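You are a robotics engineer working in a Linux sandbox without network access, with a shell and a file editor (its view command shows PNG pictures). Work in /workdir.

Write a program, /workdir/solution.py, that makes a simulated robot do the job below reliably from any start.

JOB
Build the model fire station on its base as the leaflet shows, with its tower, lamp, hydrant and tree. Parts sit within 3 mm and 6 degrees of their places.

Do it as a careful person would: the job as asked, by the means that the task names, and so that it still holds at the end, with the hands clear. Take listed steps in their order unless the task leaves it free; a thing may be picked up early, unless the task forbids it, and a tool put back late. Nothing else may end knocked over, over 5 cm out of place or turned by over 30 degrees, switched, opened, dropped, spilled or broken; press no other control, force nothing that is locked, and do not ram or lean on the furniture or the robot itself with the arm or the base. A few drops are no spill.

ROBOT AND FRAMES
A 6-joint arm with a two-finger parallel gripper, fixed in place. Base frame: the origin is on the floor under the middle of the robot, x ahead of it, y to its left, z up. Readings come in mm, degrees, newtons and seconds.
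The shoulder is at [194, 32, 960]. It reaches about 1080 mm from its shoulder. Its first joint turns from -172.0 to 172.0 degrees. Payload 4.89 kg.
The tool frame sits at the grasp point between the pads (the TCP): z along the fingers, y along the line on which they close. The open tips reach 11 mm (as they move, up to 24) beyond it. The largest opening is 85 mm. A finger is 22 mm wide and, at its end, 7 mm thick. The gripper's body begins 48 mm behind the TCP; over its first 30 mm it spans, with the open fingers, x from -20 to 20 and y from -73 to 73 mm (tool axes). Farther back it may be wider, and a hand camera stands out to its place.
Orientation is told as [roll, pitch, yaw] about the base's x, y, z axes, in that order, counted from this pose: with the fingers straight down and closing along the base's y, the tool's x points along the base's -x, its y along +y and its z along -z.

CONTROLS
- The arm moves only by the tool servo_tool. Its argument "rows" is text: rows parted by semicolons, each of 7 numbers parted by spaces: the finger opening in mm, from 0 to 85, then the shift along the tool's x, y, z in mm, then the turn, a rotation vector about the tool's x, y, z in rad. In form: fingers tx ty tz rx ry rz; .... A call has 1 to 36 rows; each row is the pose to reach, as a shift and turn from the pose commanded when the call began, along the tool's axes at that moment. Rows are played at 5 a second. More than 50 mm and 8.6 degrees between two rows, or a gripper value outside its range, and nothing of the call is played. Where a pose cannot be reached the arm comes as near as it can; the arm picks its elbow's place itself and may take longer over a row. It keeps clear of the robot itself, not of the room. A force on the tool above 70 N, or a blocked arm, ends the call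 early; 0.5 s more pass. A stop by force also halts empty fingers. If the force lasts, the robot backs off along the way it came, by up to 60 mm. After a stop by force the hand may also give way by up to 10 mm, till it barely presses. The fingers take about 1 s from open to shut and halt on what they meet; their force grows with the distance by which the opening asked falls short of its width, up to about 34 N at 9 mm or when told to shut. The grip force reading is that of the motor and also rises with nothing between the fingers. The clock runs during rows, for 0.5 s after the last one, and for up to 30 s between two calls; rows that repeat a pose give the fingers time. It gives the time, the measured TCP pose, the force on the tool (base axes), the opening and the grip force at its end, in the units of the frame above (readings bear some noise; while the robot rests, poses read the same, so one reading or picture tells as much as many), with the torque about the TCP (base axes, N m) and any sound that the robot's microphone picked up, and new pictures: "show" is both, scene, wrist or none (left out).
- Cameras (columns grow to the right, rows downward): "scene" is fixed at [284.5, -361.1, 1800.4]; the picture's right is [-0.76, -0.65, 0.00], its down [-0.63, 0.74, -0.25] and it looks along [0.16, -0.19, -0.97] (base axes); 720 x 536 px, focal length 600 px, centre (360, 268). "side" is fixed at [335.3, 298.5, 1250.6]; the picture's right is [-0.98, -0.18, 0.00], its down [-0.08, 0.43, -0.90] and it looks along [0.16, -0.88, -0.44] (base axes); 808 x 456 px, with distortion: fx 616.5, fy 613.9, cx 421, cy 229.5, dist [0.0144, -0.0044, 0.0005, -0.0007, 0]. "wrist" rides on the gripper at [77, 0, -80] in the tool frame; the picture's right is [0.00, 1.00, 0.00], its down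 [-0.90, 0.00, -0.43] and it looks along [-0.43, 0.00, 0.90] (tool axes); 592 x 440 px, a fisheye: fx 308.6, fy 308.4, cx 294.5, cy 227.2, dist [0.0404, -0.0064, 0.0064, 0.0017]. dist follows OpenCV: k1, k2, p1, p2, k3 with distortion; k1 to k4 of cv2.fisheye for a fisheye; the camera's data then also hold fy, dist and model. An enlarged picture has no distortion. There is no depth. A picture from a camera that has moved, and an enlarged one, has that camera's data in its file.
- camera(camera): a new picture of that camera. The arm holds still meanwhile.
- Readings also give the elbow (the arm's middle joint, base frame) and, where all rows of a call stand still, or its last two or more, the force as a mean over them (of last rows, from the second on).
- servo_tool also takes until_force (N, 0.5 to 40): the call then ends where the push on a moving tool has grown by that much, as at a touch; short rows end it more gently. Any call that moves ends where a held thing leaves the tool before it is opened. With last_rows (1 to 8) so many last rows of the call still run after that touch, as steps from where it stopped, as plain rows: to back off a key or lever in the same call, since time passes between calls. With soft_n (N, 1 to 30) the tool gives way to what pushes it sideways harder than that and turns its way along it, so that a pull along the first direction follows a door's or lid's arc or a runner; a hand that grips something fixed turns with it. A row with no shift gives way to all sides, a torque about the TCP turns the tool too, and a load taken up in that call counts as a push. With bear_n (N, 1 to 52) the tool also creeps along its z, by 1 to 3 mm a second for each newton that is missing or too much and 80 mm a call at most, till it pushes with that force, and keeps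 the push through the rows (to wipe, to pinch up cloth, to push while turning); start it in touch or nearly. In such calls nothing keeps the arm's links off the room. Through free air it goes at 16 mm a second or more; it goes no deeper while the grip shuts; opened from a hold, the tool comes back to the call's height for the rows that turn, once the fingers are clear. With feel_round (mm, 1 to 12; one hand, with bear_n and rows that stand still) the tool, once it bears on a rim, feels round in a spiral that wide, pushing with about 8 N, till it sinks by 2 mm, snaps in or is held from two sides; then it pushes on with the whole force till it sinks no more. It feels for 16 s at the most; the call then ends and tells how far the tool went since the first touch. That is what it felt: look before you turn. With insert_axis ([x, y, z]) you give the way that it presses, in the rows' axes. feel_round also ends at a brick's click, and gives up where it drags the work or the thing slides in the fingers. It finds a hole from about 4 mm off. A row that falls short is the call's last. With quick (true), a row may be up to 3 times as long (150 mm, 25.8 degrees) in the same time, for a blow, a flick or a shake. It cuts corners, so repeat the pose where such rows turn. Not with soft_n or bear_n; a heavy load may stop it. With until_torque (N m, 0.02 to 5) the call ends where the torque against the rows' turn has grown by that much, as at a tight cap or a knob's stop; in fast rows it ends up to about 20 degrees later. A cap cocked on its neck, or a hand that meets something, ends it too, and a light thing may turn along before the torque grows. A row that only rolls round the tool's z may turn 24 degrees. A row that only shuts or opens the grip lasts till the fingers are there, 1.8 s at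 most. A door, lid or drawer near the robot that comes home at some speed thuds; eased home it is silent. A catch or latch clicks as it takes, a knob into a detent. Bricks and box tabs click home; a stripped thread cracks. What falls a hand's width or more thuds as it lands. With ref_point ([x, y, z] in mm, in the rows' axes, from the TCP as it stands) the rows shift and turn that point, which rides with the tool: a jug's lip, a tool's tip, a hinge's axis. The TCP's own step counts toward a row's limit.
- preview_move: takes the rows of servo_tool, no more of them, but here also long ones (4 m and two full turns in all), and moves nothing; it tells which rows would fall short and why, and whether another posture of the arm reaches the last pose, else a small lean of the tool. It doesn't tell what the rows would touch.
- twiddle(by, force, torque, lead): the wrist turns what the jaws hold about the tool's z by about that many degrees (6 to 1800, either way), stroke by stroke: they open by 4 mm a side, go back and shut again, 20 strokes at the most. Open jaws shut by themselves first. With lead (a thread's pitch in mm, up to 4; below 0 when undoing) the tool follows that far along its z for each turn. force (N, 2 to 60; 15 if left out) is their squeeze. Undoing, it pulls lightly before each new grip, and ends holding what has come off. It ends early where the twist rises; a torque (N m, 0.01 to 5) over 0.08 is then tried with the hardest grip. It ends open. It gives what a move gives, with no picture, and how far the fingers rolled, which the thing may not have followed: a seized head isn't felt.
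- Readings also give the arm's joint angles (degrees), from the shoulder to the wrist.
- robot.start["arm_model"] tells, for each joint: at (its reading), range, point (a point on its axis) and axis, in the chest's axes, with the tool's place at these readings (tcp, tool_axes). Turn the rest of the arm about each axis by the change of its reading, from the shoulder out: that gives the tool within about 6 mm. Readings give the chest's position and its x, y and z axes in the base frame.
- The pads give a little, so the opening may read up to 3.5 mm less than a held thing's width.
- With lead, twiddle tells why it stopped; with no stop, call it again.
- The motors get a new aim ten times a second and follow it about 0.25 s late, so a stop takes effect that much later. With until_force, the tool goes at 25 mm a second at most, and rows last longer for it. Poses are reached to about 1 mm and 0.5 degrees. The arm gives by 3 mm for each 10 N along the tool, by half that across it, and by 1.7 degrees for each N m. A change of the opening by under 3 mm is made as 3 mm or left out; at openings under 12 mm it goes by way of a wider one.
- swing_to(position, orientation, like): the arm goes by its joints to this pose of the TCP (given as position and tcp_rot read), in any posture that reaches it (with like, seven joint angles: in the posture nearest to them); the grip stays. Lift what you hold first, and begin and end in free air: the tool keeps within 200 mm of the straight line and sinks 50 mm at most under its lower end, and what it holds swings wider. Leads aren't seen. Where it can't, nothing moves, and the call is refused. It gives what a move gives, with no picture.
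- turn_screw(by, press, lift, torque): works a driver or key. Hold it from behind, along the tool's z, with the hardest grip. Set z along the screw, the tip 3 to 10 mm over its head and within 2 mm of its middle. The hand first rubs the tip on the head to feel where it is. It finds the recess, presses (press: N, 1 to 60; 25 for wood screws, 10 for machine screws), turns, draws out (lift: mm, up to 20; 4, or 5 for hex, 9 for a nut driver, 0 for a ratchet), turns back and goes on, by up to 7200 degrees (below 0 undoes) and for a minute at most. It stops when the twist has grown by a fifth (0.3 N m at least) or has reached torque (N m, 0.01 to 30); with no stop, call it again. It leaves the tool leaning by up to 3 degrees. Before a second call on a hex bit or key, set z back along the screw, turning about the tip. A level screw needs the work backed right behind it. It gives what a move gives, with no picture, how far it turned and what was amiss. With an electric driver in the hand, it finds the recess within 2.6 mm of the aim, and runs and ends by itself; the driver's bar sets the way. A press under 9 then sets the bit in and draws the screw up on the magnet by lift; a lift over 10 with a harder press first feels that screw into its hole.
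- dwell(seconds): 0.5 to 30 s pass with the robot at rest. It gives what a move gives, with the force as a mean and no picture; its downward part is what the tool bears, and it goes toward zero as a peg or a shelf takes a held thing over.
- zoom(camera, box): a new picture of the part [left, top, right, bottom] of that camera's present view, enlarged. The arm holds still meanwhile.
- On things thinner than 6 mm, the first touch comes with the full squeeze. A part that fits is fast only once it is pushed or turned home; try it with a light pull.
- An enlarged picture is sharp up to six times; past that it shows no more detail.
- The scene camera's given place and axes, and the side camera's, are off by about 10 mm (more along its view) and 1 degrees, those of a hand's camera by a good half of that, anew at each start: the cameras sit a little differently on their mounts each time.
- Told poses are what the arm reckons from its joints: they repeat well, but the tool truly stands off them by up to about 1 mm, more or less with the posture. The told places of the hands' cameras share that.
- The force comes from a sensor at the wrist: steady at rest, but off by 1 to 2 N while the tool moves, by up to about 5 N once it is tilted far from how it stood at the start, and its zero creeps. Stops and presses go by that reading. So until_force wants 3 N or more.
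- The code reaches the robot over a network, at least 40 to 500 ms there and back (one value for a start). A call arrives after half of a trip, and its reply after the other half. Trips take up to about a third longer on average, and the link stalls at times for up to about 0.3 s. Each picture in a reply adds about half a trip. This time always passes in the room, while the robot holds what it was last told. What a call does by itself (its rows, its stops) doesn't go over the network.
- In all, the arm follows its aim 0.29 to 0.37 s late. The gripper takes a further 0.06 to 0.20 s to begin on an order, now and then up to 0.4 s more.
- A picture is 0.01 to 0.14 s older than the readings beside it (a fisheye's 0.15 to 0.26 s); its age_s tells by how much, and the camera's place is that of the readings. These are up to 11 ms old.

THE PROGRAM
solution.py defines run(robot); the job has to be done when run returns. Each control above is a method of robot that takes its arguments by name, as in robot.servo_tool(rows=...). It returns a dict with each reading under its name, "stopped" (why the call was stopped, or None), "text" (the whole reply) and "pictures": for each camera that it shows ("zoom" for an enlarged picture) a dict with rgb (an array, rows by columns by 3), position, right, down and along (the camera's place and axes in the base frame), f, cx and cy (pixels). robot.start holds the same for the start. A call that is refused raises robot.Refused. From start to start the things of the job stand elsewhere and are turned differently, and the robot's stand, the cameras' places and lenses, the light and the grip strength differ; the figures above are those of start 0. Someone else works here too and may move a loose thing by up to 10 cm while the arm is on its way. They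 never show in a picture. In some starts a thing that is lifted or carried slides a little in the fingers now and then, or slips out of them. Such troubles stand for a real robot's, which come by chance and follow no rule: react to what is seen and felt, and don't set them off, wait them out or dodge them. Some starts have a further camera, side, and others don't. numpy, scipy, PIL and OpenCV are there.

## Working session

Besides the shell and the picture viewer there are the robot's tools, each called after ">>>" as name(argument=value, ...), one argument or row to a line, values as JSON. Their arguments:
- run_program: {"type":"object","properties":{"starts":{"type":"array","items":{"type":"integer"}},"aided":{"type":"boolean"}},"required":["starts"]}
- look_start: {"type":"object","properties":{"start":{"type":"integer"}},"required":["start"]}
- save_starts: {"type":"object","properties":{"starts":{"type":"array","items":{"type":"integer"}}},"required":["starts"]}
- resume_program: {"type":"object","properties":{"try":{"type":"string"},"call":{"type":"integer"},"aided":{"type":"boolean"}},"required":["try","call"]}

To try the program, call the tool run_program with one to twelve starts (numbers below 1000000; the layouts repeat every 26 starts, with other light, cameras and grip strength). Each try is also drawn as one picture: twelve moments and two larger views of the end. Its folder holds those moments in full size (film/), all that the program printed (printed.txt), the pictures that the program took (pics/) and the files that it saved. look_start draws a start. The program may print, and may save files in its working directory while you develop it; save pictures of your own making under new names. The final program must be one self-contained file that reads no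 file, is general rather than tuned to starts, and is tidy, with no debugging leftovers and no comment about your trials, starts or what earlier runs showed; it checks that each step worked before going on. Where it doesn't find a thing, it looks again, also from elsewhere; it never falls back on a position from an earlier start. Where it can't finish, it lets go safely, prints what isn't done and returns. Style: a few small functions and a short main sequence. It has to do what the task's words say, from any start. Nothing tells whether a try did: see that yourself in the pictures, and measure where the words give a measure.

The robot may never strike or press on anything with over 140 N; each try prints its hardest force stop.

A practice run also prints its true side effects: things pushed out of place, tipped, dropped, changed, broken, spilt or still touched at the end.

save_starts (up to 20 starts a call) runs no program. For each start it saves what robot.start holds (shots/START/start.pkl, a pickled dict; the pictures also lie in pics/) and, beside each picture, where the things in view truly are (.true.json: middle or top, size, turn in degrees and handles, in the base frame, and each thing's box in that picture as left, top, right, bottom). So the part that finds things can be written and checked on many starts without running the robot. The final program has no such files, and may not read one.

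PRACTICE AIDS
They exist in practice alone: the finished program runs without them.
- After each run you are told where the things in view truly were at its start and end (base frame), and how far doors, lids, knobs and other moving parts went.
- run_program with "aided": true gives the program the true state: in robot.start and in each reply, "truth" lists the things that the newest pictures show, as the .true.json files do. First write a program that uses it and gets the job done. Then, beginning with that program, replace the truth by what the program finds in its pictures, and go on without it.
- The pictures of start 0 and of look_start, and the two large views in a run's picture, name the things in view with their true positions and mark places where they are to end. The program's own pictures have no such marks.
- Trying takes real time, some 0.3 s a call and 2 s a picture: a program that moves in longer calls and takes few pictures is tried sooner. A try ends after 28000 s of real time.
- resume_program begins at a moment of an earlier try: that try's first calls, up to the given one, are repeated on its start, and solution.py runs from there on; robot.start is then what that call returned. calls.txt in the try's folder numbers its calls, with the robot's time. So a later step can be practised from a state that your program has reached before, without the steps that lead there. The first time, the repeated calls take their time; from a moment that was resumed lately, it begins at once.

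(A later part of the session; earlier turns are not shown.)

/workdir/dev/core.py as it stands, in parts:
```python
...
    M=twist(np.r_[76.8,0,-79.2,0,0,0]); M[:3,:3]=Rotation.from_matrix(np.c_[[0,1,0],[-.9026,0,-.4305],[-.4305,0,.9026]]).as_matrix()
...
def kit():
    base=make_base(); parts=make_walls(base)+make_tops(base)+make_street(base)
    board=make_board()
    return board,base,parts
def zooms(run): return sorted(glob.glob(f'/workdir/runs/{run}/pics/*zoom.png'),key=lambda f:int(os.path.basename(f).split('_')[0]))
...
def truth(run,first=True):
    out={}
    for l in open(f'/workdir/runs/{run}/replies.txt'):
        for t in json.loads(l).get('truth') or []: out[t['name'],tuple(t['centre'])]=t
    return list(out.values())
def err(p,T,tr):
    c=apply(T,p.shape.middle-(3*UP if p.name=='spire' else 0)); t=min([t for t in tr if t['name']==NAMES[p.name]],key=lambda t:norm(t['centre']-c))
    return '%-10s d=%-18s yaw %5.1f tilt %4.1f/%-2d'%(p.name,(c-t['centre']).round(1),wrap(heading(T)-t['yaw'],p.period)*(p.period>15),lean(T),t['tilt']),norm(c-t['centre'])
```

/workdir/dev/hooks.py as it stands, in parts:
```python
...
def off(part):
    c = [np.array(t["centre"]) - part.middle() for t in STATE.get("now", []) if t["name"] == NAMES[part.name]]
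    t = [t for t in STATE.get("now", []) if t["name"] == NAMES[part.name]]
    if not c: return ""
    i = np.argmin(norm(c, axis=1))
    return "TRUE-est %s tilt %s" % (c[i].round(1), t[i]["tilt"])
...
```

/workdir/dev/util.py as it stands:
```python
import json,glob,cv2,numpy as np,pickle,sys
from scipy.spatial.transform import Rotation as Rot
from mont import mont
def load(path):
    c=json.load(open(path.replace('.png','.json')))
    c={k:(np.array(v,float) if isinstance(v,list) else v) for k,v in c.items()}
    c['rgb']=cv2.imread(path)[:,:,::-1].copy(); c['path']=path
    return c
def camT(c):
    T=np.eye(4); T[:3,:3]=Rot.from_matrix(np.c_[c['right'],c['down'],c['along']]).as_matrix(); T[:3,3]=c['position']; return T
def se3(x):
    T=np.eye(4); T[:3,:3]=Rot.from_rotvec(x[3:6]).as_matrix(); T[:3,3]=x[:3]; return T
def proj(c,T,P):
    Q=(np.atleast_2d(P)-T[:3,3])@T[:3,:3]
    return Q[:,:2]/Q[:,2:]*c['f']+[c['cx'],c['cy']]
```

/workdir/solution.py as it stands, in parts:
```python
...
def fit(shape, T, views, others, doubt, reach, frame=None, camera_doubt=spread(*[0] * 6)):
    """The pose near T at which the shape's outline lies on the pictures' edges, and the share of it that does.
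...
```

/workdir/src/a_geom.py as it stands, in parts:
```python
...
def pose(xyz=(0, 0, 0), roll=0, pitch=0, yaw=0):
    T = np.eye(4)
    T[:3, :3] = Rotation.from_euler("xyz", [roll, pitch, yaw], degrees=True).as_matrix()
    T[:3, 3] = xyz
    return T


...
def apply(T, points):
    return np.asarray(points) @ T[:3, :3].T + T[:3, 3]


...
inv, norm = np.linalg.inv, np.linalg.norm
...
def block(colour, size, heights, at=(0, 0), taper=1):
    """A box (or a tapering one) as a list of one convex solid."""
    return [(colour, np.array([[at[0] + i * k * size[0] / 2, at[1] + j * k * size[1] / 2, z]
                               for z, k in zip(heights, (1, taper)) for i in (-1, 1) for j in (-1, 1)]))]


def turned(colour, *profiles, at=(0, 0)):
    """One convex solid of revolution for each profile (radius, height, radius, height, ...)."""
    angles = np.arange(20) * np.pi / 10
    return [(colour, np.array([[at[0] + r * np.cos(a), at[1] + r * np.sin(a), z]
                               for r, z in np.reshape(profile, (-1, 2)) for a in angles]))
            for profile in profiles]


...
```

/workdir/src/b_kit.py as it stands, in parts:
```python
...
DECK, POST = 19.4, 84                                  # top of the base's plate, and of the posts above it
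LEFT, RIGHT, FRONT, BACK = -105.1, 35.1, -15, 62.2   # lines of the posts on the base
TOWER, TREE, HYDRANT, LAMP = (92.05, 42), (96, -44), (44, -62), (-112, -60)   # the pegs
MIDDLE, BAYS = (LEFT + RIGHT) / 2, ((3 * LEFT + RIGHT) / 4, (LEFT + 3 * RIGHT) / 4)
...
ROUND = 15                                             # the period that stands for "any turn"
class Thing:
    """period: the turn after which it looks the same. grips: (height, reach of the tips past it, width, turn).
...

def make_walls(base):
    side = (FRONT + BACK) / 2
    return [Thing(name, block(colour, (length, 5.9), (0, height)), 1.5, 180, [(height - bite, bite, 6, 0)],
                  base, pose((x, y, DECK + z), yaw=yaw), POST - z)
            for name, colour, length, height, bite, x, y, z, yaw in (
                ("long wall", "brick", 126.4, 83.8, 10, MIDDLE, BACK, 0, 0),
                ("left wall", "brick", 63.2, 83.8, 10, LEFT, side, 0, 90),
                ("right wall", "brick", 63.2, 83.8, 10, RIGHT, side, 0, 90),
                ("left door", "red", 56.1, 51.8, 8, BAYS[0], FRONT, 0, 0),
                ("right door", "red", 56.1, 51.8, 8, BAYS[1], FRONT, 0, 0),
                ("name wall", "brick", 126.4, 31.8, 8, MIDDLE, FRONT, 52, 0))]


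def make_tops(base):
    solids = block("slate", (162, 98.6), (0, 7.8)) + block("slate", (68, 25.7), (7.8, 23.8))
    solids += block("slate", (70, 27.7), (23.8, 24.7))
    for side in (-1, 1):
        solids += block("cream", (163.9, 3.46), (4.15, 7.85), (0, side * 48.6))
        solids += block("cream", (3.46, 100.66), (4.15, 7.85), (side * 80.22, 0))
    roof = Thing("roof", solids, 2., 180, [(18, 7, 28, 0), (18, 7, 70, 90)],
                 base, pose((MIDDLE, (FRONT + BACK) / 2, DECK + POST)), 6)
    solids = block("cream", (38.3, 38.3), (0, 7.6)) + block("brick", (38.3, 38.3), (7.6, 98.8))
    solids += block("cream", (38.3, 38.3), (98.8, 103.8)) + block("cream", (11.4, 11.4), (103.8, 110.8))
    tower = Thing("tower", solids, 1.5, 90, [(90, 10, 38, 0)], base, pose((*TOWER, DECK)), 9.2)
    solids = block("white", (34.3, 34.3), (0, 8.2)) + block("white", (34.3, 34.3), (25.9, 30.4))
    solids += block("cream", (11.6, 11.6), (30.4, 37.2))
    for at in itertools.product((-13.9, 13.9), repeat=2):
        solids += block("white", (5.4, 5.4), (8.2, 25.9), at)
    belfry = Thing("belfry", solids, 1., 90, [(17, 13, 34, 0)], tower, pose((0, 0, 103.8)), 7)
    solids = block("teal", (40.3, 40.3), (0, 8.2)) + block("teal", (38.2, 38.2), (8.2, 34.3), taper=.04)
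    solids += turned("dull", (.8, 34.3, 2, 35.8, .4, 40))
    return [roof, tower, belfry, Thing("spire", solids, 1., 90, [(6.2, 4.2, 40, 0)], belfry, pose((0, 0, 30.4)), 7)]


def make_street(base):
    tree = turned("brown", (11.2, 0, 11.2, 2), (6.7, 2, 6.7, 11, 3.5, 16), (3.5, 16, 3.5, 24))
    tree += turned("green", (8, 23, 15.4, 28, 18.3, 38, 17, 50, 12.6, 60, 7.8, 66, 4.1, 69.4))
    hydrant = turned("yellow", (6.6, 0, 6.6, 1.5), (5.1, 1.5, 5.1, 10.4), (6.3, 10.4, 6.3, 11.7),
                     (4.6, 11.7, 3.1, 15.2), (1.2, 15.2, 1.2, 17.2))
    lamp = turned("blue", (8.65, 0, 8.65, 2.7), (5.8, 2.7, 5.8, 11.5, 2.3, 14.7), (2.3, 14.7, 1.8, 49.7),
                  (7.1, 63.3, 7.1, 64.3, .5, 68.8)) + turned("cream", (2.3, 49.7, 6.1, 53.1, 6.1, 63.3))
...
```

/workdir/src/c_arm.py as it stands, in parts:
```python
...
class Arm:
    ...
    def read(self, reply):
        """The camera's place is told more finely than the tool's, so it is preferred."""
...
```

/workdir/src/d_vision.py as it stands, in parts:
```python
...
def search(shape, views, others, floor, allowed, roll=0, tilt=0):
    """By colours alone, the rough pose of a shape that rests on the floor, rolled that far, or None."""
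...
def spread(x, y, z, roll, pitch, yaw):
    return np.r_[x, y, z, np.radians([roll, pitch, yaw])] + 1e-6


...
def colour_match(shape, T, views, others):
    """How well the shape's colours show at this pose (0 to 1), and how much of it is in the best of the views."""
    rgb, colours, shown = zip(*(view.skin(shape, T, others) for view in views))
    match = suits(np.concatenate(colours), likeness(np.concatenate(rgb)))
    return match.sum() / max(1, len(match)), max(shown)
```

```bash
cd /workdir; cat src/f_bench.py src/g_work.py; cat dev/main_aided.py dev/hooks.py
```

```text
# ---------------------------------------------------------------- the bench: what stands where

SIGHT = unit(np.array([-.3, 0, .95]))   # a line of sight of the hand's camera that is clear of the fingers
HEADROOM = 125                          # above the board: higher than any loose part
FLAT = spread(3, 3, .3, .05, .05, 2)


class Bench:
    def __init__(self, robot):
        self.robot, self.arm, self.correction = robot, Arm(robot), np.eye(4)
        self.board = Thing("board", block("dark", BOARD[:2], (-BOARD[2], 0)), 4., 180)
        self.base, self.fixtures = make_base(), []
        self.parts = make_walls(self.base) + make_tops(self.base) + make_street(self.base)

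    def things(self, *but):
        return [t for t in (self.base, *self.parts, *self.fixtures) if t.pose is not None and t not in but]

    def put(self, thing, T):
        """Notes a thing's pose; what is built onto it goes along."""
        for part in self.parts:
            if part.built and part.on is thing:
                self.put(part, T @ inv(thing.pose) @ part.pose)
        thing.pose = T

    def ground(self, points, margin=0):
        """The height of the board or the table under the points."""
        over = (abs(apply(inv(self.board.pose), points)[..., :2]) < np.divide(BOARD[:2], 2) + margin).all(-1)
        return self.board.pose[2, 3] - BOARD[2] * ~over

    def cloud(self, things):
        return cKDTree(np.vstack([apply(t.pose, np.vstack([t.shape.skin, t.shape.edges[0][::2]])) for t in things]))

    def gap(self, T, opening, cloud):
        """The room between a cloud of points and the hand and wrist."""
        shape, links = hand(opening), self.arm.links(T)
        local = apply(inv(T), cloud.data)
        near = local[((local > shape.low - 20) & (local < shape.high + 20)).all(1)]
        return min(shape.distance(near).min(initial=20), cloud.query(links)[0].min() - 60,
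                   (links[:, 2] - self.ground(links)).min() - 60)

    def travel(self, goal, load=()):
        tops = [t.corners()[:, 2].max() + 20 for t in self.things(*self.fixtures)]
        self.arm.travel(goal, max([self.board.pose[2, 3] + HEADROOM] + tops), load)

    def look(self, points, margin=15):
        """An enlarged picture from the hand's camera that holds the points."""
        lens, local = self.arm.lens, apply(inv(self.arm.tool @ self.arm.mount @ self.correction), points)
        angle = np.arctan2(norm(local[:, :2], axis=1), local[:, 2])[:, None]
        pixels = unit(local[:, :2]) * angle * (1 + lens["dist"][0] * angle ** 2) * lens["f"] + (lens["cx"], lens["cy"])
        full, margin = np.array(lens["rgb"].shape[1::-1]), margin * lens["f"] / norm(local, axis=1).min()
        low, high = np.clip(pixels.min(0) - margin, 0, full), np.clip(pixels.max(0) + margin, 0, full)
        size = int(np.clip(max(high - low), 100, full[1]))
        left, top = (int(v) for v in np.clip((low + high - size) / 2, 0, full - size))
        reply = self.robot.zoom(camera="wrist", box=[left, top, left + size, top + size])
        return View(reply["pictures"]["zoom"], self.correction, self.arm)

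    def vantage(self, points, distance, screens, taken=(), slant=25):
        """A free pose of the tool from which the points show well, and from another side than in the views taken."""
        arm, middle, choices = self.arm, points.mean(0), []
        swing = arm.joints(pose(middle) @ DOWN)[0]
        for yaw, pitch, roll, extra in itertools.product(range(-165, 180, 30), (-40, -20, 0, 20, 45),
                                                         (0, -30, 30), (0, 50)):
            T = pose((0, 0, 0), roll, pitch, swing + yaw) @ DOWN
            sight = apply(T, SIGHT)
            eye = middle - (distance + extra) * sight
            T = moved(T, eye - apply(T, arm.mount[:3, 3]))
            if arm.reaches(T) and apply(T, hand(OPEN).corners)[:, 2].min() > self.board.pose[2, 3] + HEADROOM:
                cost = (norm(arm.joints(T)[3:] - arm.joints(arm.aim)[3:]) / 150 + extra / 100
                        + abs(np.degrees(np.arccos(-sight[2])) - slant) / 25
                        + sum(4 * np.exp(-norm(unit(middle - view.eye) - sight) ** 2 / .25) for view in taken))
                choices.append((cost, eye, T))
        best, cloud = (np.inf, None), self.cloud(self.things())
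        for cost, eye, T in sorted(choices, key=lambda choice: choice[0]):
            if cost < best[0] and self.gap(T, OPEN, cloud) > 15:
                best = min(best, (cost + 5 * np.mean(~in_sight(eye, points, [(t.shape, t.pose) for t in screens])), T),
                           key=lambda choice: choice[0])
        if best[1] is None:
            raise Trouble("there is no place to look from")
        return best[1]

    def inspect(self, thing, taken=(), distance=220):
        points = apply(thing.pose, thing.shape.skin[::len(thing.shape.skin) // 100])
        self.travel(self.vantage(points, distance, self.things(thing), taken))
        return self.look(thing.corners())

    def overview(self):
        """Pictures of the whole board from high above."""
        views = []
        for x in (300, 100, -100, -300):
            patch = apply(self.board.pose, [(x + i, j - 15, 0) for i in (-230, 230) for j in (-230, 230)])
            self.travel(self.vantage(patch, 370, [], slant=5))
            views.append(self.look(patch, 0))
            self.robot.camera(camera="scene")  # DEV
        return views

    def calibrate(self, views):
        """Measures the base from all round, and with it how the camera sits on the hand."""
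        base, near = self.base, []
        for _ in range(5):
            near.append(self.inspect(base, near, 270))
        told = near[0].pose
        base.pose, share = fit(base.shape, base.pose, near + views, self.things(base), spread(8, 8, 8, .1, .1, 4), 16,
                               camera_doubt=spread(5, 5, 5, .7, .7, .7))
        self.correction = self.correction @ inv(told) @ near[0].pose
        log("calibrated", fmt(self.correction), "base", fmt(base.pose), "%.2f" % share)  # DEV
        self.board.pose[2, 3] = base.pose[2, 3]

    def locate(self, part):
        views = [self.inspect(part)]
        views.append(self.inspect(part, views))
        part.pose, share = fit(part.shape, part.pose, views, self.things(part),
                               spread(1, 1, 1, 5, 5, 2 * (part.period > ROUND)), 4, part.pose)
        log("located", part.name, fmt(part.pose), "%.2f" % share, off(part))  # DEV
        return views


# ---------------------------------------------------------------- picking and placing

class Grasp:
    """hold is the tool's pose in the part's axes, frame that of the point between the pads."""

    def __init__(self, grip, tilt, spot):
        height, bite, self.width, turn = grip
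        aside, past = [(0, bite), (0, 4), (5, 5.5), (7.5, 3.5)][abs(spot)]
        self.frame = pose((0, 0, height), yaw=turn)
        self.hold = self.frame @ pose(pitch=tilt) @ DOWN @ pose((aside * np.sign(spot), 0, past - tips(self.width)))
        self.cost = abs(tilt) / 8 + abs(spot)
        self.loose = max(self.width + 10, 16)


def awkwardness(bench, cloud, T, grasp, openings):
    """How tight it is for the hand at T, and the opening that suits best."""
    if not (bench.arm.reaches(T) and bench.arm.reaches(moved(T, 40 * UP))):
        return np.inf, None
    best = np.inf, None
    for rank, opening in enumerate(openings):
        corners = apply(T, np.vstack([hand(opening).corners, hand(grasp.width).corners]))
        if 1.5 * rank < best[0] and (corners[:, 2] - bench.ground(corners, 2)).min() > .7:
            gap = min(bench.gap(moved(T, rise * UP), opening, cloud) for rise in (0, 20, 50))
            if gap > 1.2:
                best = min(best, (1.5 * rank + max(0, 5 - gap), opening), key=lambda choice: choice[0])
    return best


def plan(bench, part, start, goal):
    """The best grasp that suits the part at both poses, with the poses turned to suit it, and the opening."""
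    cloud, own = bench.cloud(bench.things(part)), cKDTree(part.shape.skin)
    grasps = [Grasp(*args) for args in itertools.product(
        part.grips, (0, 12, -12, 22, -22, 30, -30, 38, -38, 45, -45, 54, -54), range(-3, 4))]
    best = np.inf, None
    for grasp in sorted(grasps, key=lambda g: g.cost):
        if grasp.cost >= best[0] or hand(grasp.loose).distance(apply(inv(grasp.hold), own.data)).min() < 1.2:
            continue
        openings = [min(grasp.width + extra, OPEN) for extra in (24, 13, 8)]
        starts, goals = ([T @ turn for turn in part.turns()] for T in (start, goal))
        picks = [awkwardness(bench, cloud, T @ grasp.hold, grasp, openings) for T in starts]
        if min(cost for cost, _ in picks) + grasp.cost < best[0]:
            places = [awkwardness(bench, cloud, T @ grasp.hold, grasp, [grasp.loose])[0] for T in goals]
            for i, j in itertools.product(range(len(starts)), repeat=2):
                spins = [bench.arm.joints(T @ grasp.hold)[5] for T in (starts[i], goals[j])]
                cost = grasp.cost + picks[i][0] + places[j] + norm(spins) / 400 + .6 * (i != j and part.period == 180)
                if cost < best[0]:
                    best = cost, (grasp, starts[i], goals[j], picks[i][1])
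    log("plan", part.name, "cost %.1f" % best[0], best[1] and (fmt(best[1][0].hold), best[1][3]))  # DEV
    return best[1]


def pick(bench, part, grasp, opening, views):
    arm = bench.arm
    arm.opening = opening
    T = part.pose @ grasp.hold
    lowest = apply(T, hand(opening).corners)[:, 2].min()
    rise = max(bench.board.pose[2, 3] + HEADROOM, part.corners()[:, 2].max() + 30) - lowest
    bench.travel(arm.frames(arm.raised(arm.joints(T), rise))[2])
    view = bench.look(part.corners())
    part.pose, share = fit(part.shape, part.pose, [view], bench.things(part), spread(1, 1, .1, .1, .1, .3), 2)
    log("hover", fmt(part.pose), "%.2f" % share)  # DEV
    T = part.pose @ grasp.hold
    arm.slide(moved(T, UP * (part.corners()[:, 2].max() + 10 - lowest)))
    if not arm.slide(T, 4, until_force=6):
        raise Trouble("the fingers met something on the way to the " + part.name)
    arm.grip(0)
    arm.play([arm.aim], show="wrist")
    view = bench.look(part.corners())
    was = part.pose  # DEV
    part.pose, share = fit(part.shape, part.pose, [view], bench.things(part), spread(1, 1, .3, .7, .7, 1), 3,
                           part.pose @ grasp.frame)
    log("gripped", arm.width, arm.force, fmt(inv(was) @ part.pose), "%.2f" % share, "hold", fmt(inv(grasp.frame) @ grasp.hold @ inv(arm.tool) @ part.pose @ grasp.frame))  # DEV
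    shot(view, [part], bench)  # DEV
    grasp.hold, part.pose = inv(part.pose) @ arm.tool, None
    arm.slide(moved(arm.aim, 20 * UP), 5)


def place(bench, part, grasp, seat):
    arm, support = bench.arm, part.on
    bench.travel(moved(support.pose @ seat @ grasp.hold, (part.depth + 20) * UP), [apply(inv(grasp.hold), part.shape.corners)])
    part.pose = arm.tool @ inv(grasp.hold)
    view = bench.look(part.corners())
    was = part.pose  # DEV
    loose, share = fit(part.shape, part.pose, [view], [], spread(3, .3, 3, .3, 5, .3), 8, part.pose @ grasp.frame)
    log("loose", arm.width, fmt(inv(was) @ loose), "%.2f" % share, off(part))  # DEV
    part.pose, share = fit(part.shape, part.pose, [view], [], spread(.3, .3, .1, .2, .2, .3), 1, part.pose @ grasp.frame)
    log("tight", fmt(inv(was) @ part.pose), "%.2f" % share)  # DEV
    shot(view, [part], bench)  # DEV
    grasp.hold = inv(part.pose) @ arm.tool
    view = bench.look(support.corners())
    T, share = fit(support.shape, support.pose, [view], bench.things(support), spread(1, 1, .1, .02, .02, .3), 2.5)
    log("support", fmt(inv(support.pose @ seat) @ T @ seat), "%.2f" % share)  # DEV
    bench.put(support, T)
    shot(view, [part, support], bench)  # DEV
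    goal = support.pose @ seat
    foot = part.shape.corners[part.shape.corners[:, 2] == 0]

    def error(tool):
        return norm((apply(tool @ inv(grasp.hold), foot) - apply(goal, foot))[:, :2], axis=1).max() / .35

    def height():
        return (inv(goal) @ arm.tool @ inv(grasp.hold))[2, 3]

    def lower(to, step, force):
        done = arm.slide(moved(arm.aim, (to - height()) * UP), step, until_force=force, show="wrist")
        log("  lower", to, done, fmt(inv(goal) @ arm.tool @ inv(grasp.hold)), arm.force, last())  # DEV
        return done

    for attempt in range(5):
        arm.settle(moved(goal @ grasp.hold, (part.depth + 3) * UP), error)
        log("  settled", fmt(inv(goal) @ arm.tool @ inv(grasp.hold)), arm.force)  # DEV
        if lower(part.depth - 3.5, 1, 3.5):
            break
    else:
        raise Trouble("does not go in")
    if part.depth > 10:
        lower(4, 5, 10)
    for force in (5, 8, 8):
        lower(-5, .8, force)
    arm.grip(grasp.loose)
    part.pose, part.built = goal, True
    arm.slide(moved(arm.aim, 40 * UP), 8)


def build(bench, part):
    views = bench.locate(part)
    grasp, part.pose, goal, opening = plan(bench, part, part.pose, part.on.pose @ part.seat)
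    pick(bench, part, grasp, opening, views)
    place(bench, part, grasp, inv(part.on.pose) @ goal)
    bench.arm.opening = OPEN


def run(robot):
    robot = Spy(robot)
    bench = Bench(robot)
    seed([bench.board, bench.base])
    leaflet = Thing("leaflet", [("dull", np.array([(x, y, z) for x in (-310, 310) for y, z in ((200, -8), (395, 262), (395, -8))]))], 6.)
    leaflet.pose = bench.board.pose
    bench.fixtures.append(leaflet)
    views = bench.overview()
    seed(bench.parts)
    for wall in bench.parts[:6]:
        holder = Thing("holder", block("tan", (36, 6), (0, 11), (0, 6.5)) + block("tan", (36, 6), (0, 11), (0, -6.5)), 2.)
        holder.pose = wall.pose
        bench.fixtures.append(holder)
    bench.calibrate(views)
    for part in bench.parts:
        build(bench, part)
    bench.inspect(bench.base, distance=330)


# DEV hooks
STATE = {"truth": {}, "reply": None, "n": 0}
NAMES = {"base": "diorama base", "long wall": "long brick wall", "left wall": "short brick wall", "right wall": "short brick wall", "left door": "red bay door", "right door": "red bay door", "name wall": "name wall", "roof": "station roof", "tower": "hose tower", "belfry": "belfry", "spire": "green spire", "tree": "model tree", "hydrant": "hydrant", "lamp": "street lamp", "board": "black work board"}
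def fmt(T): return '(%.2f %.2f %.2f | %.2f %.2f %.2f)' % (*T[:3, 3], *Rotation.from_matrix(T[:3, :3]).as_euler('xyz', degrees=True))
def log(*a): print("[%d %.0f]" % (STATE["n"], STATE.get("clock", 0)), *a)
def last():
    r = STATE["reply"]
    return [(r["stopped"] or "")[:40]] + [l for l in r["text"].split("\n") if "sound" in l or "heard" in l or "click" in l]
def off(part):
    c = [np.array(t["centre"]) - part.middle() for t in STATE.get("now", []) if t["name"] == NAMES[part.name]]
    t = [t for t in STATE.get("now", []) if t["name"] == NAMES[part.name]]
    if not c: return ""
    i = np.argmin(norm(c, axis=1))
    return "TRUE-est %s tilt %s" % (c[i].round(1), t[i]["tilt"])
def shot(view, things, bench):
    im = np.uint8(np.clip(view.image, 0, 255))
    for t in things:
        P = apply(t.pose, t.shape.outline(apply(inv(t.pose), view.eye))[0]); P = P[view.shows(P, bench.things(t))]
        for p in view.pixels(P): cv2.circle(im, tuple(int(v) for v in np.round(p * 16)), 12, (0, 255, 0), -1, cv2.LINE_AA, 4)
    cv2.imwrite("s%04d_%s.jpg" % (STATE["n"], things[-1].name.replace(" ", "")), im[:, :, ::-1])
class Spy:
    def __init__(s, robot):
        s.r, s.start, s.Refused = robot, robot.start, robot.Refused; s.note(robot.start)
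    def note(s, r):
        STATE["reply"] = r; STATE["clock"] = r.get("clock", STATE.get("clock"))
        if r.get("truth"):
            STATE["now"] = r["truth"]
            for t in r["truth"]: STATE["truth"][t["name"], tuple(t["centre"])] = t
        import json
        with open("replies.txt", "a") as f: f.write(json.dumps({"n": STATE["n"], **{k: v for k, v in r.items() if k != "pictures"}}, default=lambda a: np.asarray(a).tolist()) + "\n")
        return r
    def __getattr__(s, name):
        def call(**k):
            STATE["n"] += 1; STATE["zooms"] = STATE.get("zooms", 0) + (name == "zoom")
            return s.note(getattr(s.r, name)(**k))
        return call
def seed(things):
    pool = list(STATE["truth"].values())
    for p in things:
        t = [t for t in pool if t["name"] == NAMES[p.name]][0]; pool.remove(t)
        p.pose = pose((*t["centre"][:2], t["foot_top_z"][0] + 8 * (p.name == "board") + 4 * (t["tilt"] > 5)), yaw=t["yaw"])
```

```bash
cd /workdir; cat src/y_main.py; cat dev/core.py; cat dev/t2.py dev/t3.py dev/t5.py; ls runs; ls runs/015_start0 runs/015_start0/pics | head -40
```

```text
def run(robot):
    robot = Spy(robot)
    bench = Bench(robot)
    seed([bench.board, bench.base])
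    leaflet = Thing("leaflet", [("dull", np.array([(x, y, z) for x in (-310, 310) for y, z in ((200, -8), (395, 262), (395, -8))]))], 6.)
    leaflet.pose = bench.board.pose
    bench.fixtures.append(leaflet)
    out = {}
    views = bench.overview()
    seed(bench.parts)
    for wall in bench.parts[:6]:
        holder = Thing("holder", block("tan", (36, 6), (0, 11), (0, 6.5)) + block("tan", (36, 6), (0, 11), (0, -6.5)), 2.)
        holder.pose = wall.pose
        bench.fixtures.append(holder)
    bench.calibrate(views)
    for part in bench.parts:
        if part.name not in ("right wall", "right door"):
            a = STATE["zooms"]; bench.locate(part); out[part.name] = (a, STATE["zooms"])
    import pickle
    pickle.dump((bench.correction, {t.name: t.pose for t in bench.parts + [bench.base, bench.board]}, out), open("survey.pkl", "wb"))
import glob,os,sys,time
os.environ['OMP_NUM_THREADS']='1'
exec(compile(''.join(open(f).read() for f in sorted(glob.glob('/workdir/src/[a-x]_*.py'))),'sol','exec'))
from util import load,mont,pickle
from types import SimpleNamespace as NS
def mkview(c,X=(np.eye(4),1),gain=1.,width=85):
    M=twist(np.r_[76.8,0,-79.2,0,0,0]); M[:3,:3]=Rotation.from_matrix(np.c_[[0,1,0],[-.9026,0,-.4305],[-.4305,0,.9026]]).as_matrix()
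    v=View(c,NS(width=width,tool=camera_pose(c)@inv(M)),gain,*X); v.rgb=c['rgb']; return v
def draw(v,items,others=(),scale=1):
    im=cv2.resize(np.uint8(np.clip(getattr(v,'rgb',v.image),0,255)),None,fx=scale,fy=scale,interpolation=cv2.INTER_CUBIC)
    for sh,T in items:
        P=apply(T,sh.outline(apply(inv(T),v.eye))[0]); P=P[v.shows(P,others)]
        for p in v.pixels(P): cv2.circle(im,tuple(np.round(((p+.5)*scale-.5)*16).astype(int)),12,(0,255,0),-1,cv2.LINE_AA,4)
    return im
def fmt(T): return '(%.2f %.2f %.2f | %.2f %.2f %.2f)'%(*T[:3,3],*Rotation.from_matrix(T[:3,:3]).as_euler('xyz',degrees=True))
def kit():
    base=make_base(); parts=make_walls(base)+make_tops(base)+make_street(base)
    board=make_board()
    return board,base,parts
def zooms(run): return sorted(glob.glob(f'/workdir/runs/{run}/pics/*zoom.png'),key=lambda f:int(os.path.basename(f).split('_')[0]))
RUNS=['015_start%d'%s for s in (0,16,17,21,22,92,123,20)]
import json
exec(open('/workdir/dev/hooks.py').read().split('def fmt')[0])
def truth(run,first=True):
    out={}
    for l in open(f'/workdir/runs/{run}/replies.txt'):
        for t in json.loads(l).get('truth') or []: out[t['name'],tuple(t['centre'])]=t
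    return list(out.values())
def err(p,T,tr):
    c=apply(T,p.shape.middle-(3*UP if p.name=='spire' else 0)); t=min([t for t in tr if t['name']==NAMES[p.name]],key=lambda t:norm(t['centre']-c))
    return '%-10s d=%-18s yaw %5.1f tilt %4.1f/%-2d'%(p.name,(c-t['centre']).round(1),wrap(heading(T)-t['yaw'],p.period)*(p.period>15),lean(T),t['tilt']),norm(c-t['centre'])
from core import *
import json
board,base,parts=kit()
M=[]
for s in range(26):
    d=pickle.load(open(f'../shots/{s}/start.pkl','rb')); c=d['pictures']['scene']
    tr={t['name']:t for f in glob.glob(f'../shots/{s}/pics/*.true.json') for t in json.load(open(f))['things']}
    w=tr['long brick wall']; TB=pose([*w['centre'][:2],748],yaw=w['yaw'])@pose((245,-130,0))
    med=np.percentile(c['rgb'].reshape(-1,3),85,axis=0)
    v=mkview(c,gain=np.array([165,158,142])/med); a=Arm(NS(start=d)); v.hand=hand(85),a.tool
    rgb,col,sh=v.skin(board.shape,TB,[])
    t=time.time(); T=search(board.shape,[v],[],739,lambda p:norm(p[:,:2],axis=1)<1200)
    e=inv(TB)@T
    print(s,med,np.median(rgb[col=='dark'],0).round(),np.median(rgb[col=='table'],0).round(),e[:3,3].round(),round(wrap(heading(e),180),1),np.round(colour_match(board.shape,T,[v],[]),2),'%.2f'%(time.time()-t),a.mount[:3,3].round(1))
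from core import *
board,base,parts=kit()
for run in RUNS+['015_start20']:
    X0,poses,idx=pickle.load(open(f'../runs/{run}/survey.pkl','rb')); tr=truth(run)
    C=[load(f) for f in zooms(run)]; board.pose=poses['board']
    gain=np.array([165,158,142])/np.percentile(np.vstack([c['rgb'] for c in C[:4]]).reshape(-1,3),85,axis=0)
    V=[mkview(c,gain=gain) for c in C[:4]]
    m=np.median(np.vstack([rgb[col=='dark'] for rgb,col,_ in (v.skin(board.shape,board.pose,[]) for v in V)]),0); gain=gain*52/m
    V=[mkview(c,gain=gain) for c in C[:9]]
    allowed=lambda p:(abs(apply(inv(board.pose),p)[:,:2]+(0,10))<(480,205)).all(1)
    t=time.time(); T=search(base.shape,V[:4],[],748,allowed); print('==',run,m.round(),err(base,T,tr)[0],'%.1fs'%(time.time()-t))
    told=V[0].pose
    for k in range(2):
        t=time.time(); T,q=fit(base.shape,T,V,[],spread(8,8,8,.1,.1,4),(24,8)[k],camera_doubt=spread(7,7,9,.7,.7,.7)); X=inv(told)@V[0].pose
        print('  cal',fmt(X),fmt(T),'%.2f %.1fs'%(q,time.time()-t))
    base.pose=T; board.pose[2,3]=T[2,3]
    board.pose,q=fit(board.shape,board.pose@pose((15,-12,0),yaw=2),V[:4],[base],spread(30,30,0,0,0,4),60); print('  board',fmt(board.pose),'%.2f'%q)
    found=[base]
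    for p in sorted(parts,key=lambda p:-np.prod(np.sort(p.shape.high-p.shape.low)[1:])*(1.5 if p.name=='tower' else 1)):
        t=time.time(); p.pose=search(p.shape,V[:4],found,744,allowed); cm=colour_match(p.shape,p.pose,V[:4],found)[0]
        e,d=err(p,p.pose,tr)
        p.pose,q=fit(p.shape,p.pose,V[:4],found,spread(4,4,4,1,1,10*(p.period>15)),10); e2,d2=err(p,p.pose,tr)
        if d2>2 or d>6 or q<.6 or run==RUNS[0]: print('  ',e,'%.2f'%cm,'|',e2[10:],'%.2f %.2f %.1fs'%(q,colour_match(p.shape,p.pose,V[:4],found)[0],time.time()-t))
        found.append(p)
    pickle.dump((X,gain,{t.name:t.pose for t in found+[board]},idx),open(f'../runs/{run}/off.pkl','wb'))
from core import *
board,base,parts=kit()
for run in RUNS:
    X0,poses,idx=pickle.load(open(f'../runs/{run}/survey.pkl','rb')); _,gain,p2,_=pickle.load(open(f'../runs/{run}/off.pkl','rb'))
    V=[mkview(load(f),gain=gain) for f in zooms(run)[:9]]; told,f=V[0].pose,V[0].f
    T,q=fit(base.shape,poses['base'],V,[],spread(8,8,8,.05,.05,4),24,camera_doubt=np.r_[spread(7,7,9,.7,.7,.7),.005]); X=inv(told)@V[0].pose,V[0].f/f
    print(run,fmt(X[0]),'%.4f'%X[1],fmt(T),'%.2f'%q); poses['base']=T
    pickle.dump((X,gain,poses,idx),open(f'../runs/{run}/cal.pkl','wb'))
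002_start1
004_start1
005_start1
006_start1
007_start1
008_start1
009_start1
010_start1
011_start1
012_start1
013_start1
014_start1
015_start0
015_start123
015_start16
015_start17
015_start20
015_start21
015_start22
015_start29
015_start57
015_start92
runs/015_start0:
cal.pkl
calls.txt
film
film.png
off.pkl
pics
printed.txt
replies.txt
solution.py
survey.pkl

runs/015_start0/pics:
000_scene.json
000_scene.png
000_side.json
000_side.png
000_wrist.json
000_wrist.png
001_wrist.json
001_wrist.png
002_zoom.json
002_zoom.png
004_scene.json
004_scene.png
005_wrist.json
005_wrist.png
006_zoom.json
006_zoom.png
007_scene.json
007_scene.png
008_wrist.json
008_wrist.png
009_zoom.json
009_zoom.png
010_scene.json
010_scene.png
011_wrist.json
011_wrist.png
012_zoom.json
```

View /workdir/start0/pics/000_scene.png

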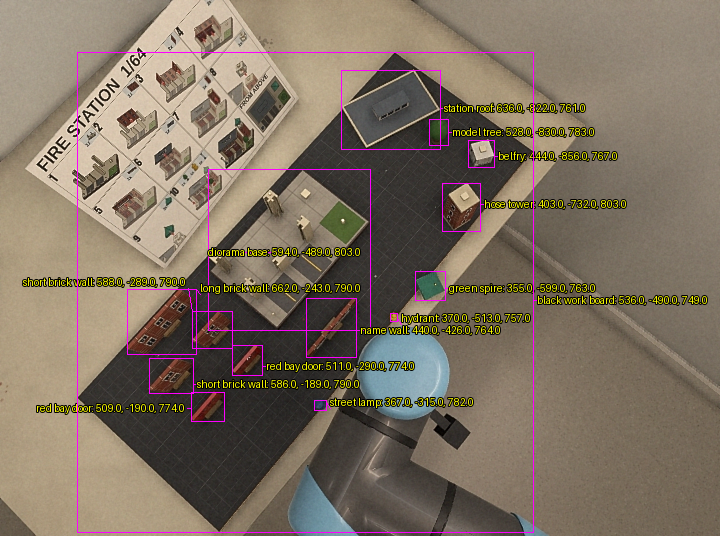

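```bash
cd /workdir; python3 - <<'EOF'
import re
s=open('src/b_kit.py').read()
a=s.index('def make_walls')
s=s[:a]+'''def make_walls(base):
    side = (FRONT + BACK) / 2
    return [Thing(name, block(colour, (length, 5.9), (0, height - .3)), 1.5, 180, [(height - bite, bite, 6, 0)],
                  base, pose((x, y, DECK + z), yaw=yaw), POST - z)
            for name, colour, length, height, bite, x, y, z, yaw in (
                ("long wall", "brick", 126, 84, 10, MIDDLE, BACK, 0, 0),
                ("left wall", "brick", 63, 84, 10, LEFT, side, 0, 90),
                ("right wall", "brick", 63, 84, 10, RIGHT, side, 0, 90),
                ("left door", "red", 56, 52, 8, BAYS[0], FRONT, 0, 0),
                ("right door", "red", 56, 52, 8, BAYS[1], FRONT, 0, 0),
                ("name wall", "brick", 126, 32, 8, MIDDLE, FRONT, 52, 0))]


def make_tops(base):
    solids = block("slate", (162, 98.6), (0, 8.2)) + block("slate", (67, 25.5), (8.2, 23.5))
    solids += block("slate", (69.5, 27.3), (23.5, 25))
    for side in (-1, 1):
        solids += block("cream", (163.15, 3.45), (4.6, 8.3), (0, side * 48.3))
        solids += block("cream", (3.45, 100.05), (4.6, 8.3), (side * 79.85, 0))
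    roof = Thing("roof", solids, 2., 180, [(18, 7, 28, 0), (18, 7, 70, 90)],
                 base, pose((MIDDLE, (FRONT + BACK) / 2, DECK + POST)), 6)
    solids = block("cream", (38, 38), (0, 7.6)) + block("brick", (38, 38), (7.6, 98.4))
    solids += block("cream", (38, 38), (98.4, 103.6)) + block("cream", (11.5, 11.5), (103.6, 110.2))
    tower = Thing("tower", solids, 1.5, 90, [(90, 10, 38, 0)], base, pose((*TOWER, DECK)), 9.2)
    solids = block("white", (34, 34), (0, 8.05)) + block("white", (34, 34), (25.5, 30.1))
    solids += block("cream", (11.4, 11.4), (30.1, 36.8))
    for at in itertools.product((-13.75, 13.75), repeat=2):
        solids += block("white", (5.4, 5.4), (8.05, 25.5), at)
    belfry = Thing("belfry", solids, 1., 90, [(17, 13, 34, 0)], tower, pose((0, 0, 103.8)), 7)
    solids = block("teal", (39.9, 39.9), (0, 9)) + block("teal", (37.9, 37.9), (9, 34.9), taper=.04)
    solids += turned("dull", (.8, 34.9, 1.9, 36.3, .4, 40.4))
    return [roof, tower, belfry, Thing("spire", solids, 1., 90, [(6.2, 4.2, 40, 0)], belfry, pose((0, 0, 30.1)), 7)]


def make_street(base):
    tree = turned("brown", (11.2, 0, 11.2, 2.5), (6.5, 2.5, 6.5, 11, 3.5, 16), (3.5, 16, 3.5, 24))
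    tree += turned("green", (8, 23, 15, 28, 18.2, 38, 17, 50, 12.8, 60, 8.1, 66, 4.05, 69.5))
    hydrant = turned("yellow", (6.6, 0, 6.6, 1.3), (5.1, 1.3, 5.1, 10.7), (6.3, 10.7, 6.3, 11.8),
                     (4.6, 11.8, 3.1, 15.2), (1.15, 15.2, 1.15, 17))
    lamp = turned("blue", (8.6, 0, 8.6, 2.4), (5.65, 2.4, 5.65, 10.9, 2.3, 14.1), (2.3, 14.1, 1.8, 49.9),
                  (7.05, 63, 7.05, 63.8, .5, 68.8)) + turned("cream", (2.3, 49.9, 6.05, 52.4, 6.05, 63))
    return [Thing("tree", tree, 1., ROUND, [(42, 13, 35, 0)], base, pose((*TREE, DECK)), 8),
            Thing("hydrant", hydrant, .7, ROUND, [(8, 5, 12, 0)], base, pose((*HYDRANT, DECK)), 6),
            Thing("lamp", lamp, .8, ROUND, [(58, 9, 13, 0)], base, pose((*LAMP, DECK)), 8.2)]
'''
open('src/b_kit.py','w').write(s)
EOF
cat > dev/t6.py <<'EOF'
from core import *
board,base,parts=kit()
def find(p,V,found,allowed,tr,verbose):
    best=(0,None); tried=[]
    for roll in (0,0,0,90,90):
        ok=lambda q:allowed(q)&np.all([norm(q-c,axis=1)>p.shape.radius*.7 for r,c in tried if r==roll],axis=0)
        T=search(p.shape,V,found,744,ok,roll,4*(p.shape.radius<40))
        if T is None: continue
        tried.append((roll,apply(T,p.shape.middle)))
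        piv=inv(T)@pose(apply(T,p.shape.middle))
        T,q=fit(p.shape,T,V,found,spread(5,5,4,*[1+7*(p.shape.radius<40)]*2,10),10,piv); cm=colour_match(p.shape,T,V,found)[0]
        e,d=err(p,T,tr)
        if verbose or d>2.5 or q*cm<.55: print('   ',roll,e,'q %.2f cm %.2f'%(q,cm))
        if q*cm>best[0]: best=q*cm,T
        if best[0]>.55: break
    return best
for run in RUNS:
    X,gain,poses,idx=pickle.load(open(f'../runs/{run}/cal.pkl','rb')); tr=truth(run); _,_,p2,_=pickle.load(open(f'../runs/{run}/off.pkl','rb'))
    C=[load(f) for f in zooms(run)[:4]]; board.pose=p2['board']
    allowed=lambda p:(abs(apply(inv(board.pose),p)[:,:2]+(0,10))<(480,205)).all(1)
    print('==',run); t=time.time()
    V=[mkview(c,gain=gain) for c in C]
    T=search(base.shape,V,[],748,allowed); print('   ',err(base,T,tr)[0])
    V=[mkview(c,X,gain=gain) for c in C]
    base.pose=poses['base']; found=[base]
    for p in sorted(parts,key=lambda p:-np.prod(np.sort(p.shape.high-p.shape.low)[1:])*(1.5 if p.name=='tower' else 1)):
        s,p.pose=find(p,V,found,allowed,tr,run==RUNS[0]); found.append(p)
        if err(p,p.pose,tr)[1]>4: print('  BAD',p.name)
    print('  %.1fs'%(time.time()-t))
EOF
cd dev; OMP_NUM_THREADS=1 python3 t6.py
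```

```text
== 015_start0
    base       d=[-6.3  3.2 -5.6]   yaw   0.8 tilt  0.0/0 
    0 roof       d=[ 0.4 -0.5 -1.5]   yaw  -0.4 tilt  0.0/0  q 0.83 cm 0.87
    0 long wall  d=[ 0.9  0.3 -1.4]   yaw  -0.2 tilt  0.1/0  q 0.90 cm 0.90
    0 tower      d=[-0.4  0.2 -1. ]   yaw  -0.2 tilt  0.1/0  q 0.84 cm 0.95
    0 left wall  d=[ 0.6 -0.1 -0.7]   yaw  -0.2 tilt  0.2/0  q 0.93 cm 0.97
    0 right wall d=[ 1.2  0.  -1.2]   yaw  -0.2 tilt  0.1/0  q 0.94 cm 0.97
    0 name wall  d=[ 0.3 -0.2 -1.6]   yaw  -0.1 tilt  0.2/0  q 0.82 cm 0.89
    0 left door  d=[ 1.1  0.1 -1.5]   yaw  -0.1 tilt  0.6/0  q 0.99 cm 1.00
    0 right door d=[ 0.6 -0.1 -1.1]   yaw  -0.0 tilt  0.3/0  q 0.99 cm 1.00
    0 tree       d=[ 0.5  0.2 -0.5]   yaw  -0.0 tilt  0.4/0  q 0.87 cm 0.99
    0 spire      d=[ 0.2 -0.2 -0.9]   yaw  -0.9 tilt 11.7/13 q 0.76 cm 0.99
    0 belfry     d=[-0.5 -0.3 -1.3]   yaw  -0.4 tilt  0.5/0  q 0.80 cm 0.81
    0 lamp       d=[ 0.6 -0.3 -0.5]   yaw   0.0 tilt  0.4/0  q 0.82 cm 0.81
    0 hydrant    d=[ 1.2 -0.1  0.7]   yaw   0.0 tilt  1.2/0  q 0.84 cm 0.99
  6.5s
== 015_start16
    base       d=[-8.6 -9.1 -5.4]   yaw   1.2 tilt  0.0/0 
    0 right wall d=[-141.8 -129.8  -17.7] yaw  -0.2 tilt  0.8/0  q 0.49 cm 0.61
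    0 hydrant    d=[0.4 0.6 1.3]      yaw   0.0 tilt 13.3/89 q 0.60 cm 0.88
  7.7s
== 015_start17
    base       d=[-0.3 -1.3 -5. ]   yaw  -1.1 tilt  0.0/0 
    0 left wall  d=[-141.4 -129.9  -17.6] yaw   0.2 tilt  0.2/0  q 0.49 cm 0.67
    0 right wall d=[-141.9 -141.7  -20.2] yaw   0.0 tilt  0.2/0  q 0.51 cm 0.64
    0 right wall d=[-141.6 -101.8  -17.7] yaw   0.8 tilt  0.1/0  q 0.46 cm 0.53
    0 right door d=[ 0.2  1.1 -4.9]   yaw  -0.1 tilt  3.9/0  q 0.91 cm 0.98
  BAD right door
    0 belfry     d=[0.3 0.6 0.2]      yaw  -1.4 tilt  1.5/0  q 0.68 cm 0.78
    0 belfry     d=[-5.5  2.5 -7.1]   yaw  19.6 tilt 37.1/0  q 0.45 cm 0.69
    0 belfry     d=[-14.4 -14.6 -18.1] yaw  -3.0 tilt 19.7/0  q 0.40 cm 0.63
    90 belfry     d=[-1.   1.3 -3.3]   yaw  -2.7 tilt 86.9/0  q 0.51 cm 0.74
    90 belfry     d=[-5.8 -2.8 -7. ]   yaw  -3.7 tilt 91.1/0  q 0.49 cm 0.78
    0 lamp       d=[0.4 0.1 1. ]      yaw  -0.0 tilt  0.9/0  q 0.76 cm 0.68
    0 lamp       d=[-27.   32.4  -6.7] yaw   0.0 tilt  8.7/0  q 0.16 cm 0.22
    0 lamp       d=[18.  19.1  2.9]   yaw   0.0 tilt  9.5/0  q 0.16 cm 0.15
    90 lamp       d=[-28.6  -3.8 -34.2] yaw  -0.0 tilt 95.3/0  q 0.29 cm 0.68
    90 lamp       d=[-17.7  22.9 -28.4] yaw  -0.0 tilt 82.0/0  q 0.27 cm 0.55
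  13.0s
== 015_start21
    base       d=[ 4.3  5.2 -3. ]   yaw  -0.1 tilt  0.0/0 
    0 left wall  d=[-141.  -143.5  -19.2] yaw  -0.2 tilt  0.5/0  q 0.53 cm 0.61
    0 left wall  d=[ 2.3  5.7 -8.3]   yaw   0.1 tilt  0.5/0  q 0.76 cm 0.97
  BAD left wall
    0 right wall d=[-141.  -143.5  -19.3] yaw  -0.3 tilt  0.5/0  q 0.53 cm 0.61
    0 right door d=[ 0.5  1.6 -9.6]   yaw  -0.5 tilt  8.4/0  q 0.94 cm 1.00
  BAD right door
  9.0s
== 015_start22
    base       d=[ 1.2 -2.9 -5.1]   yaw  -1.8 tilt  0.0/0 
    0 left door  d=[-0.8  0.7 -4.1]   yaw   0.1 tilt  3.3/0  q 0.94 cm 0.98
  BAD left door
  7.3s
== 015_start92
    base       d=[ 5.2 -4.4 -5.5]   yaw   0.8 tilt  0.0/0 
    0 roof       d=[ 1.1 -1.  -2.7]   yaw  -0.1 tilt  0.8/0  q 0.72 cm 0.84
    0 lamp       d=[-0.1 -0.6 -0.6]   yaw   0.0 tilt  1.3/0  q 0.63 cm 0.64
    0 lamp       d=[119.5  73.9   1.5] yaw  -0.0 tilt  7.1/0  q 0.21 cm 0.15
    0 lamp       d=[77.8 86.8 -0.5]   yaw  -0.0 tilt 10.0/0  q 0.18 cm 0.13
    90 lamp       d=[-21.6 -15.1 -23.7] yaw  -0.0 tilt 81.5/0  q 0.22 cm 0.54
    90 lamp       d=[-20.   18.7 -29.9] yaw  -0.0 tilt 94.3/0  q 0.21 cm 0.53
    0 hydrant    d=[-2.1 -1.1  0.4]   yaw   0.0 tilt 19.1/0  q 0.57 cm 0.96
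  10.5s
== 015_start123
    base       d=[-8.9 -3.1 -5.3]   yaw  -1.3 tilt  0.0/0 
    0 lamp       d=[-2.1 -0.8 -6. ]   yaw   0.0 tilt  0.1/0  q 0.81 cm 0.91
  BAD lamp
  7.7s
== 015_start20
    base       d=[-1.3 -2.9 -2.8]   yaw   1.8 tilt  0.0/0 
    0 right wall d=[-140.7 -129.3  -11.3] yaw   0.5 tilt  1.8/0  q 0.52 cm 0.58
    0 right door d=[-0.9  7.2 -6.7]   yaw   0.1 tilt  5.9/0  q 0.69 cm 1.00
  BAD right door
    0 belfry     d=[ 1.6 -0.9 -0.6]   yaw -26.0 tilt 17.3/16 q 0.47 cm 0.75
    0 belfry     d=[-13.8 -21.4   2.5] yaw -15.9 tilt 11.7/16 q 0.36 cm 0.66
    0 belfry     d=[-38.1  10.4  -0.7] yaw   1.5 tilt 17.7/16 q 0.23 cm 0.59
    90 belfry     d=[-1.6 -5.7 -8.2]   yaw -14.2 tilt 93.1/16 q 0.51 cm 0.78
    90 belfry     d=[-0.5  5.9  1.7]   yaw  -5.3 tilt 78.0/16 q 0.41 cm 0.70
  BAD belfry
  9.4s
```

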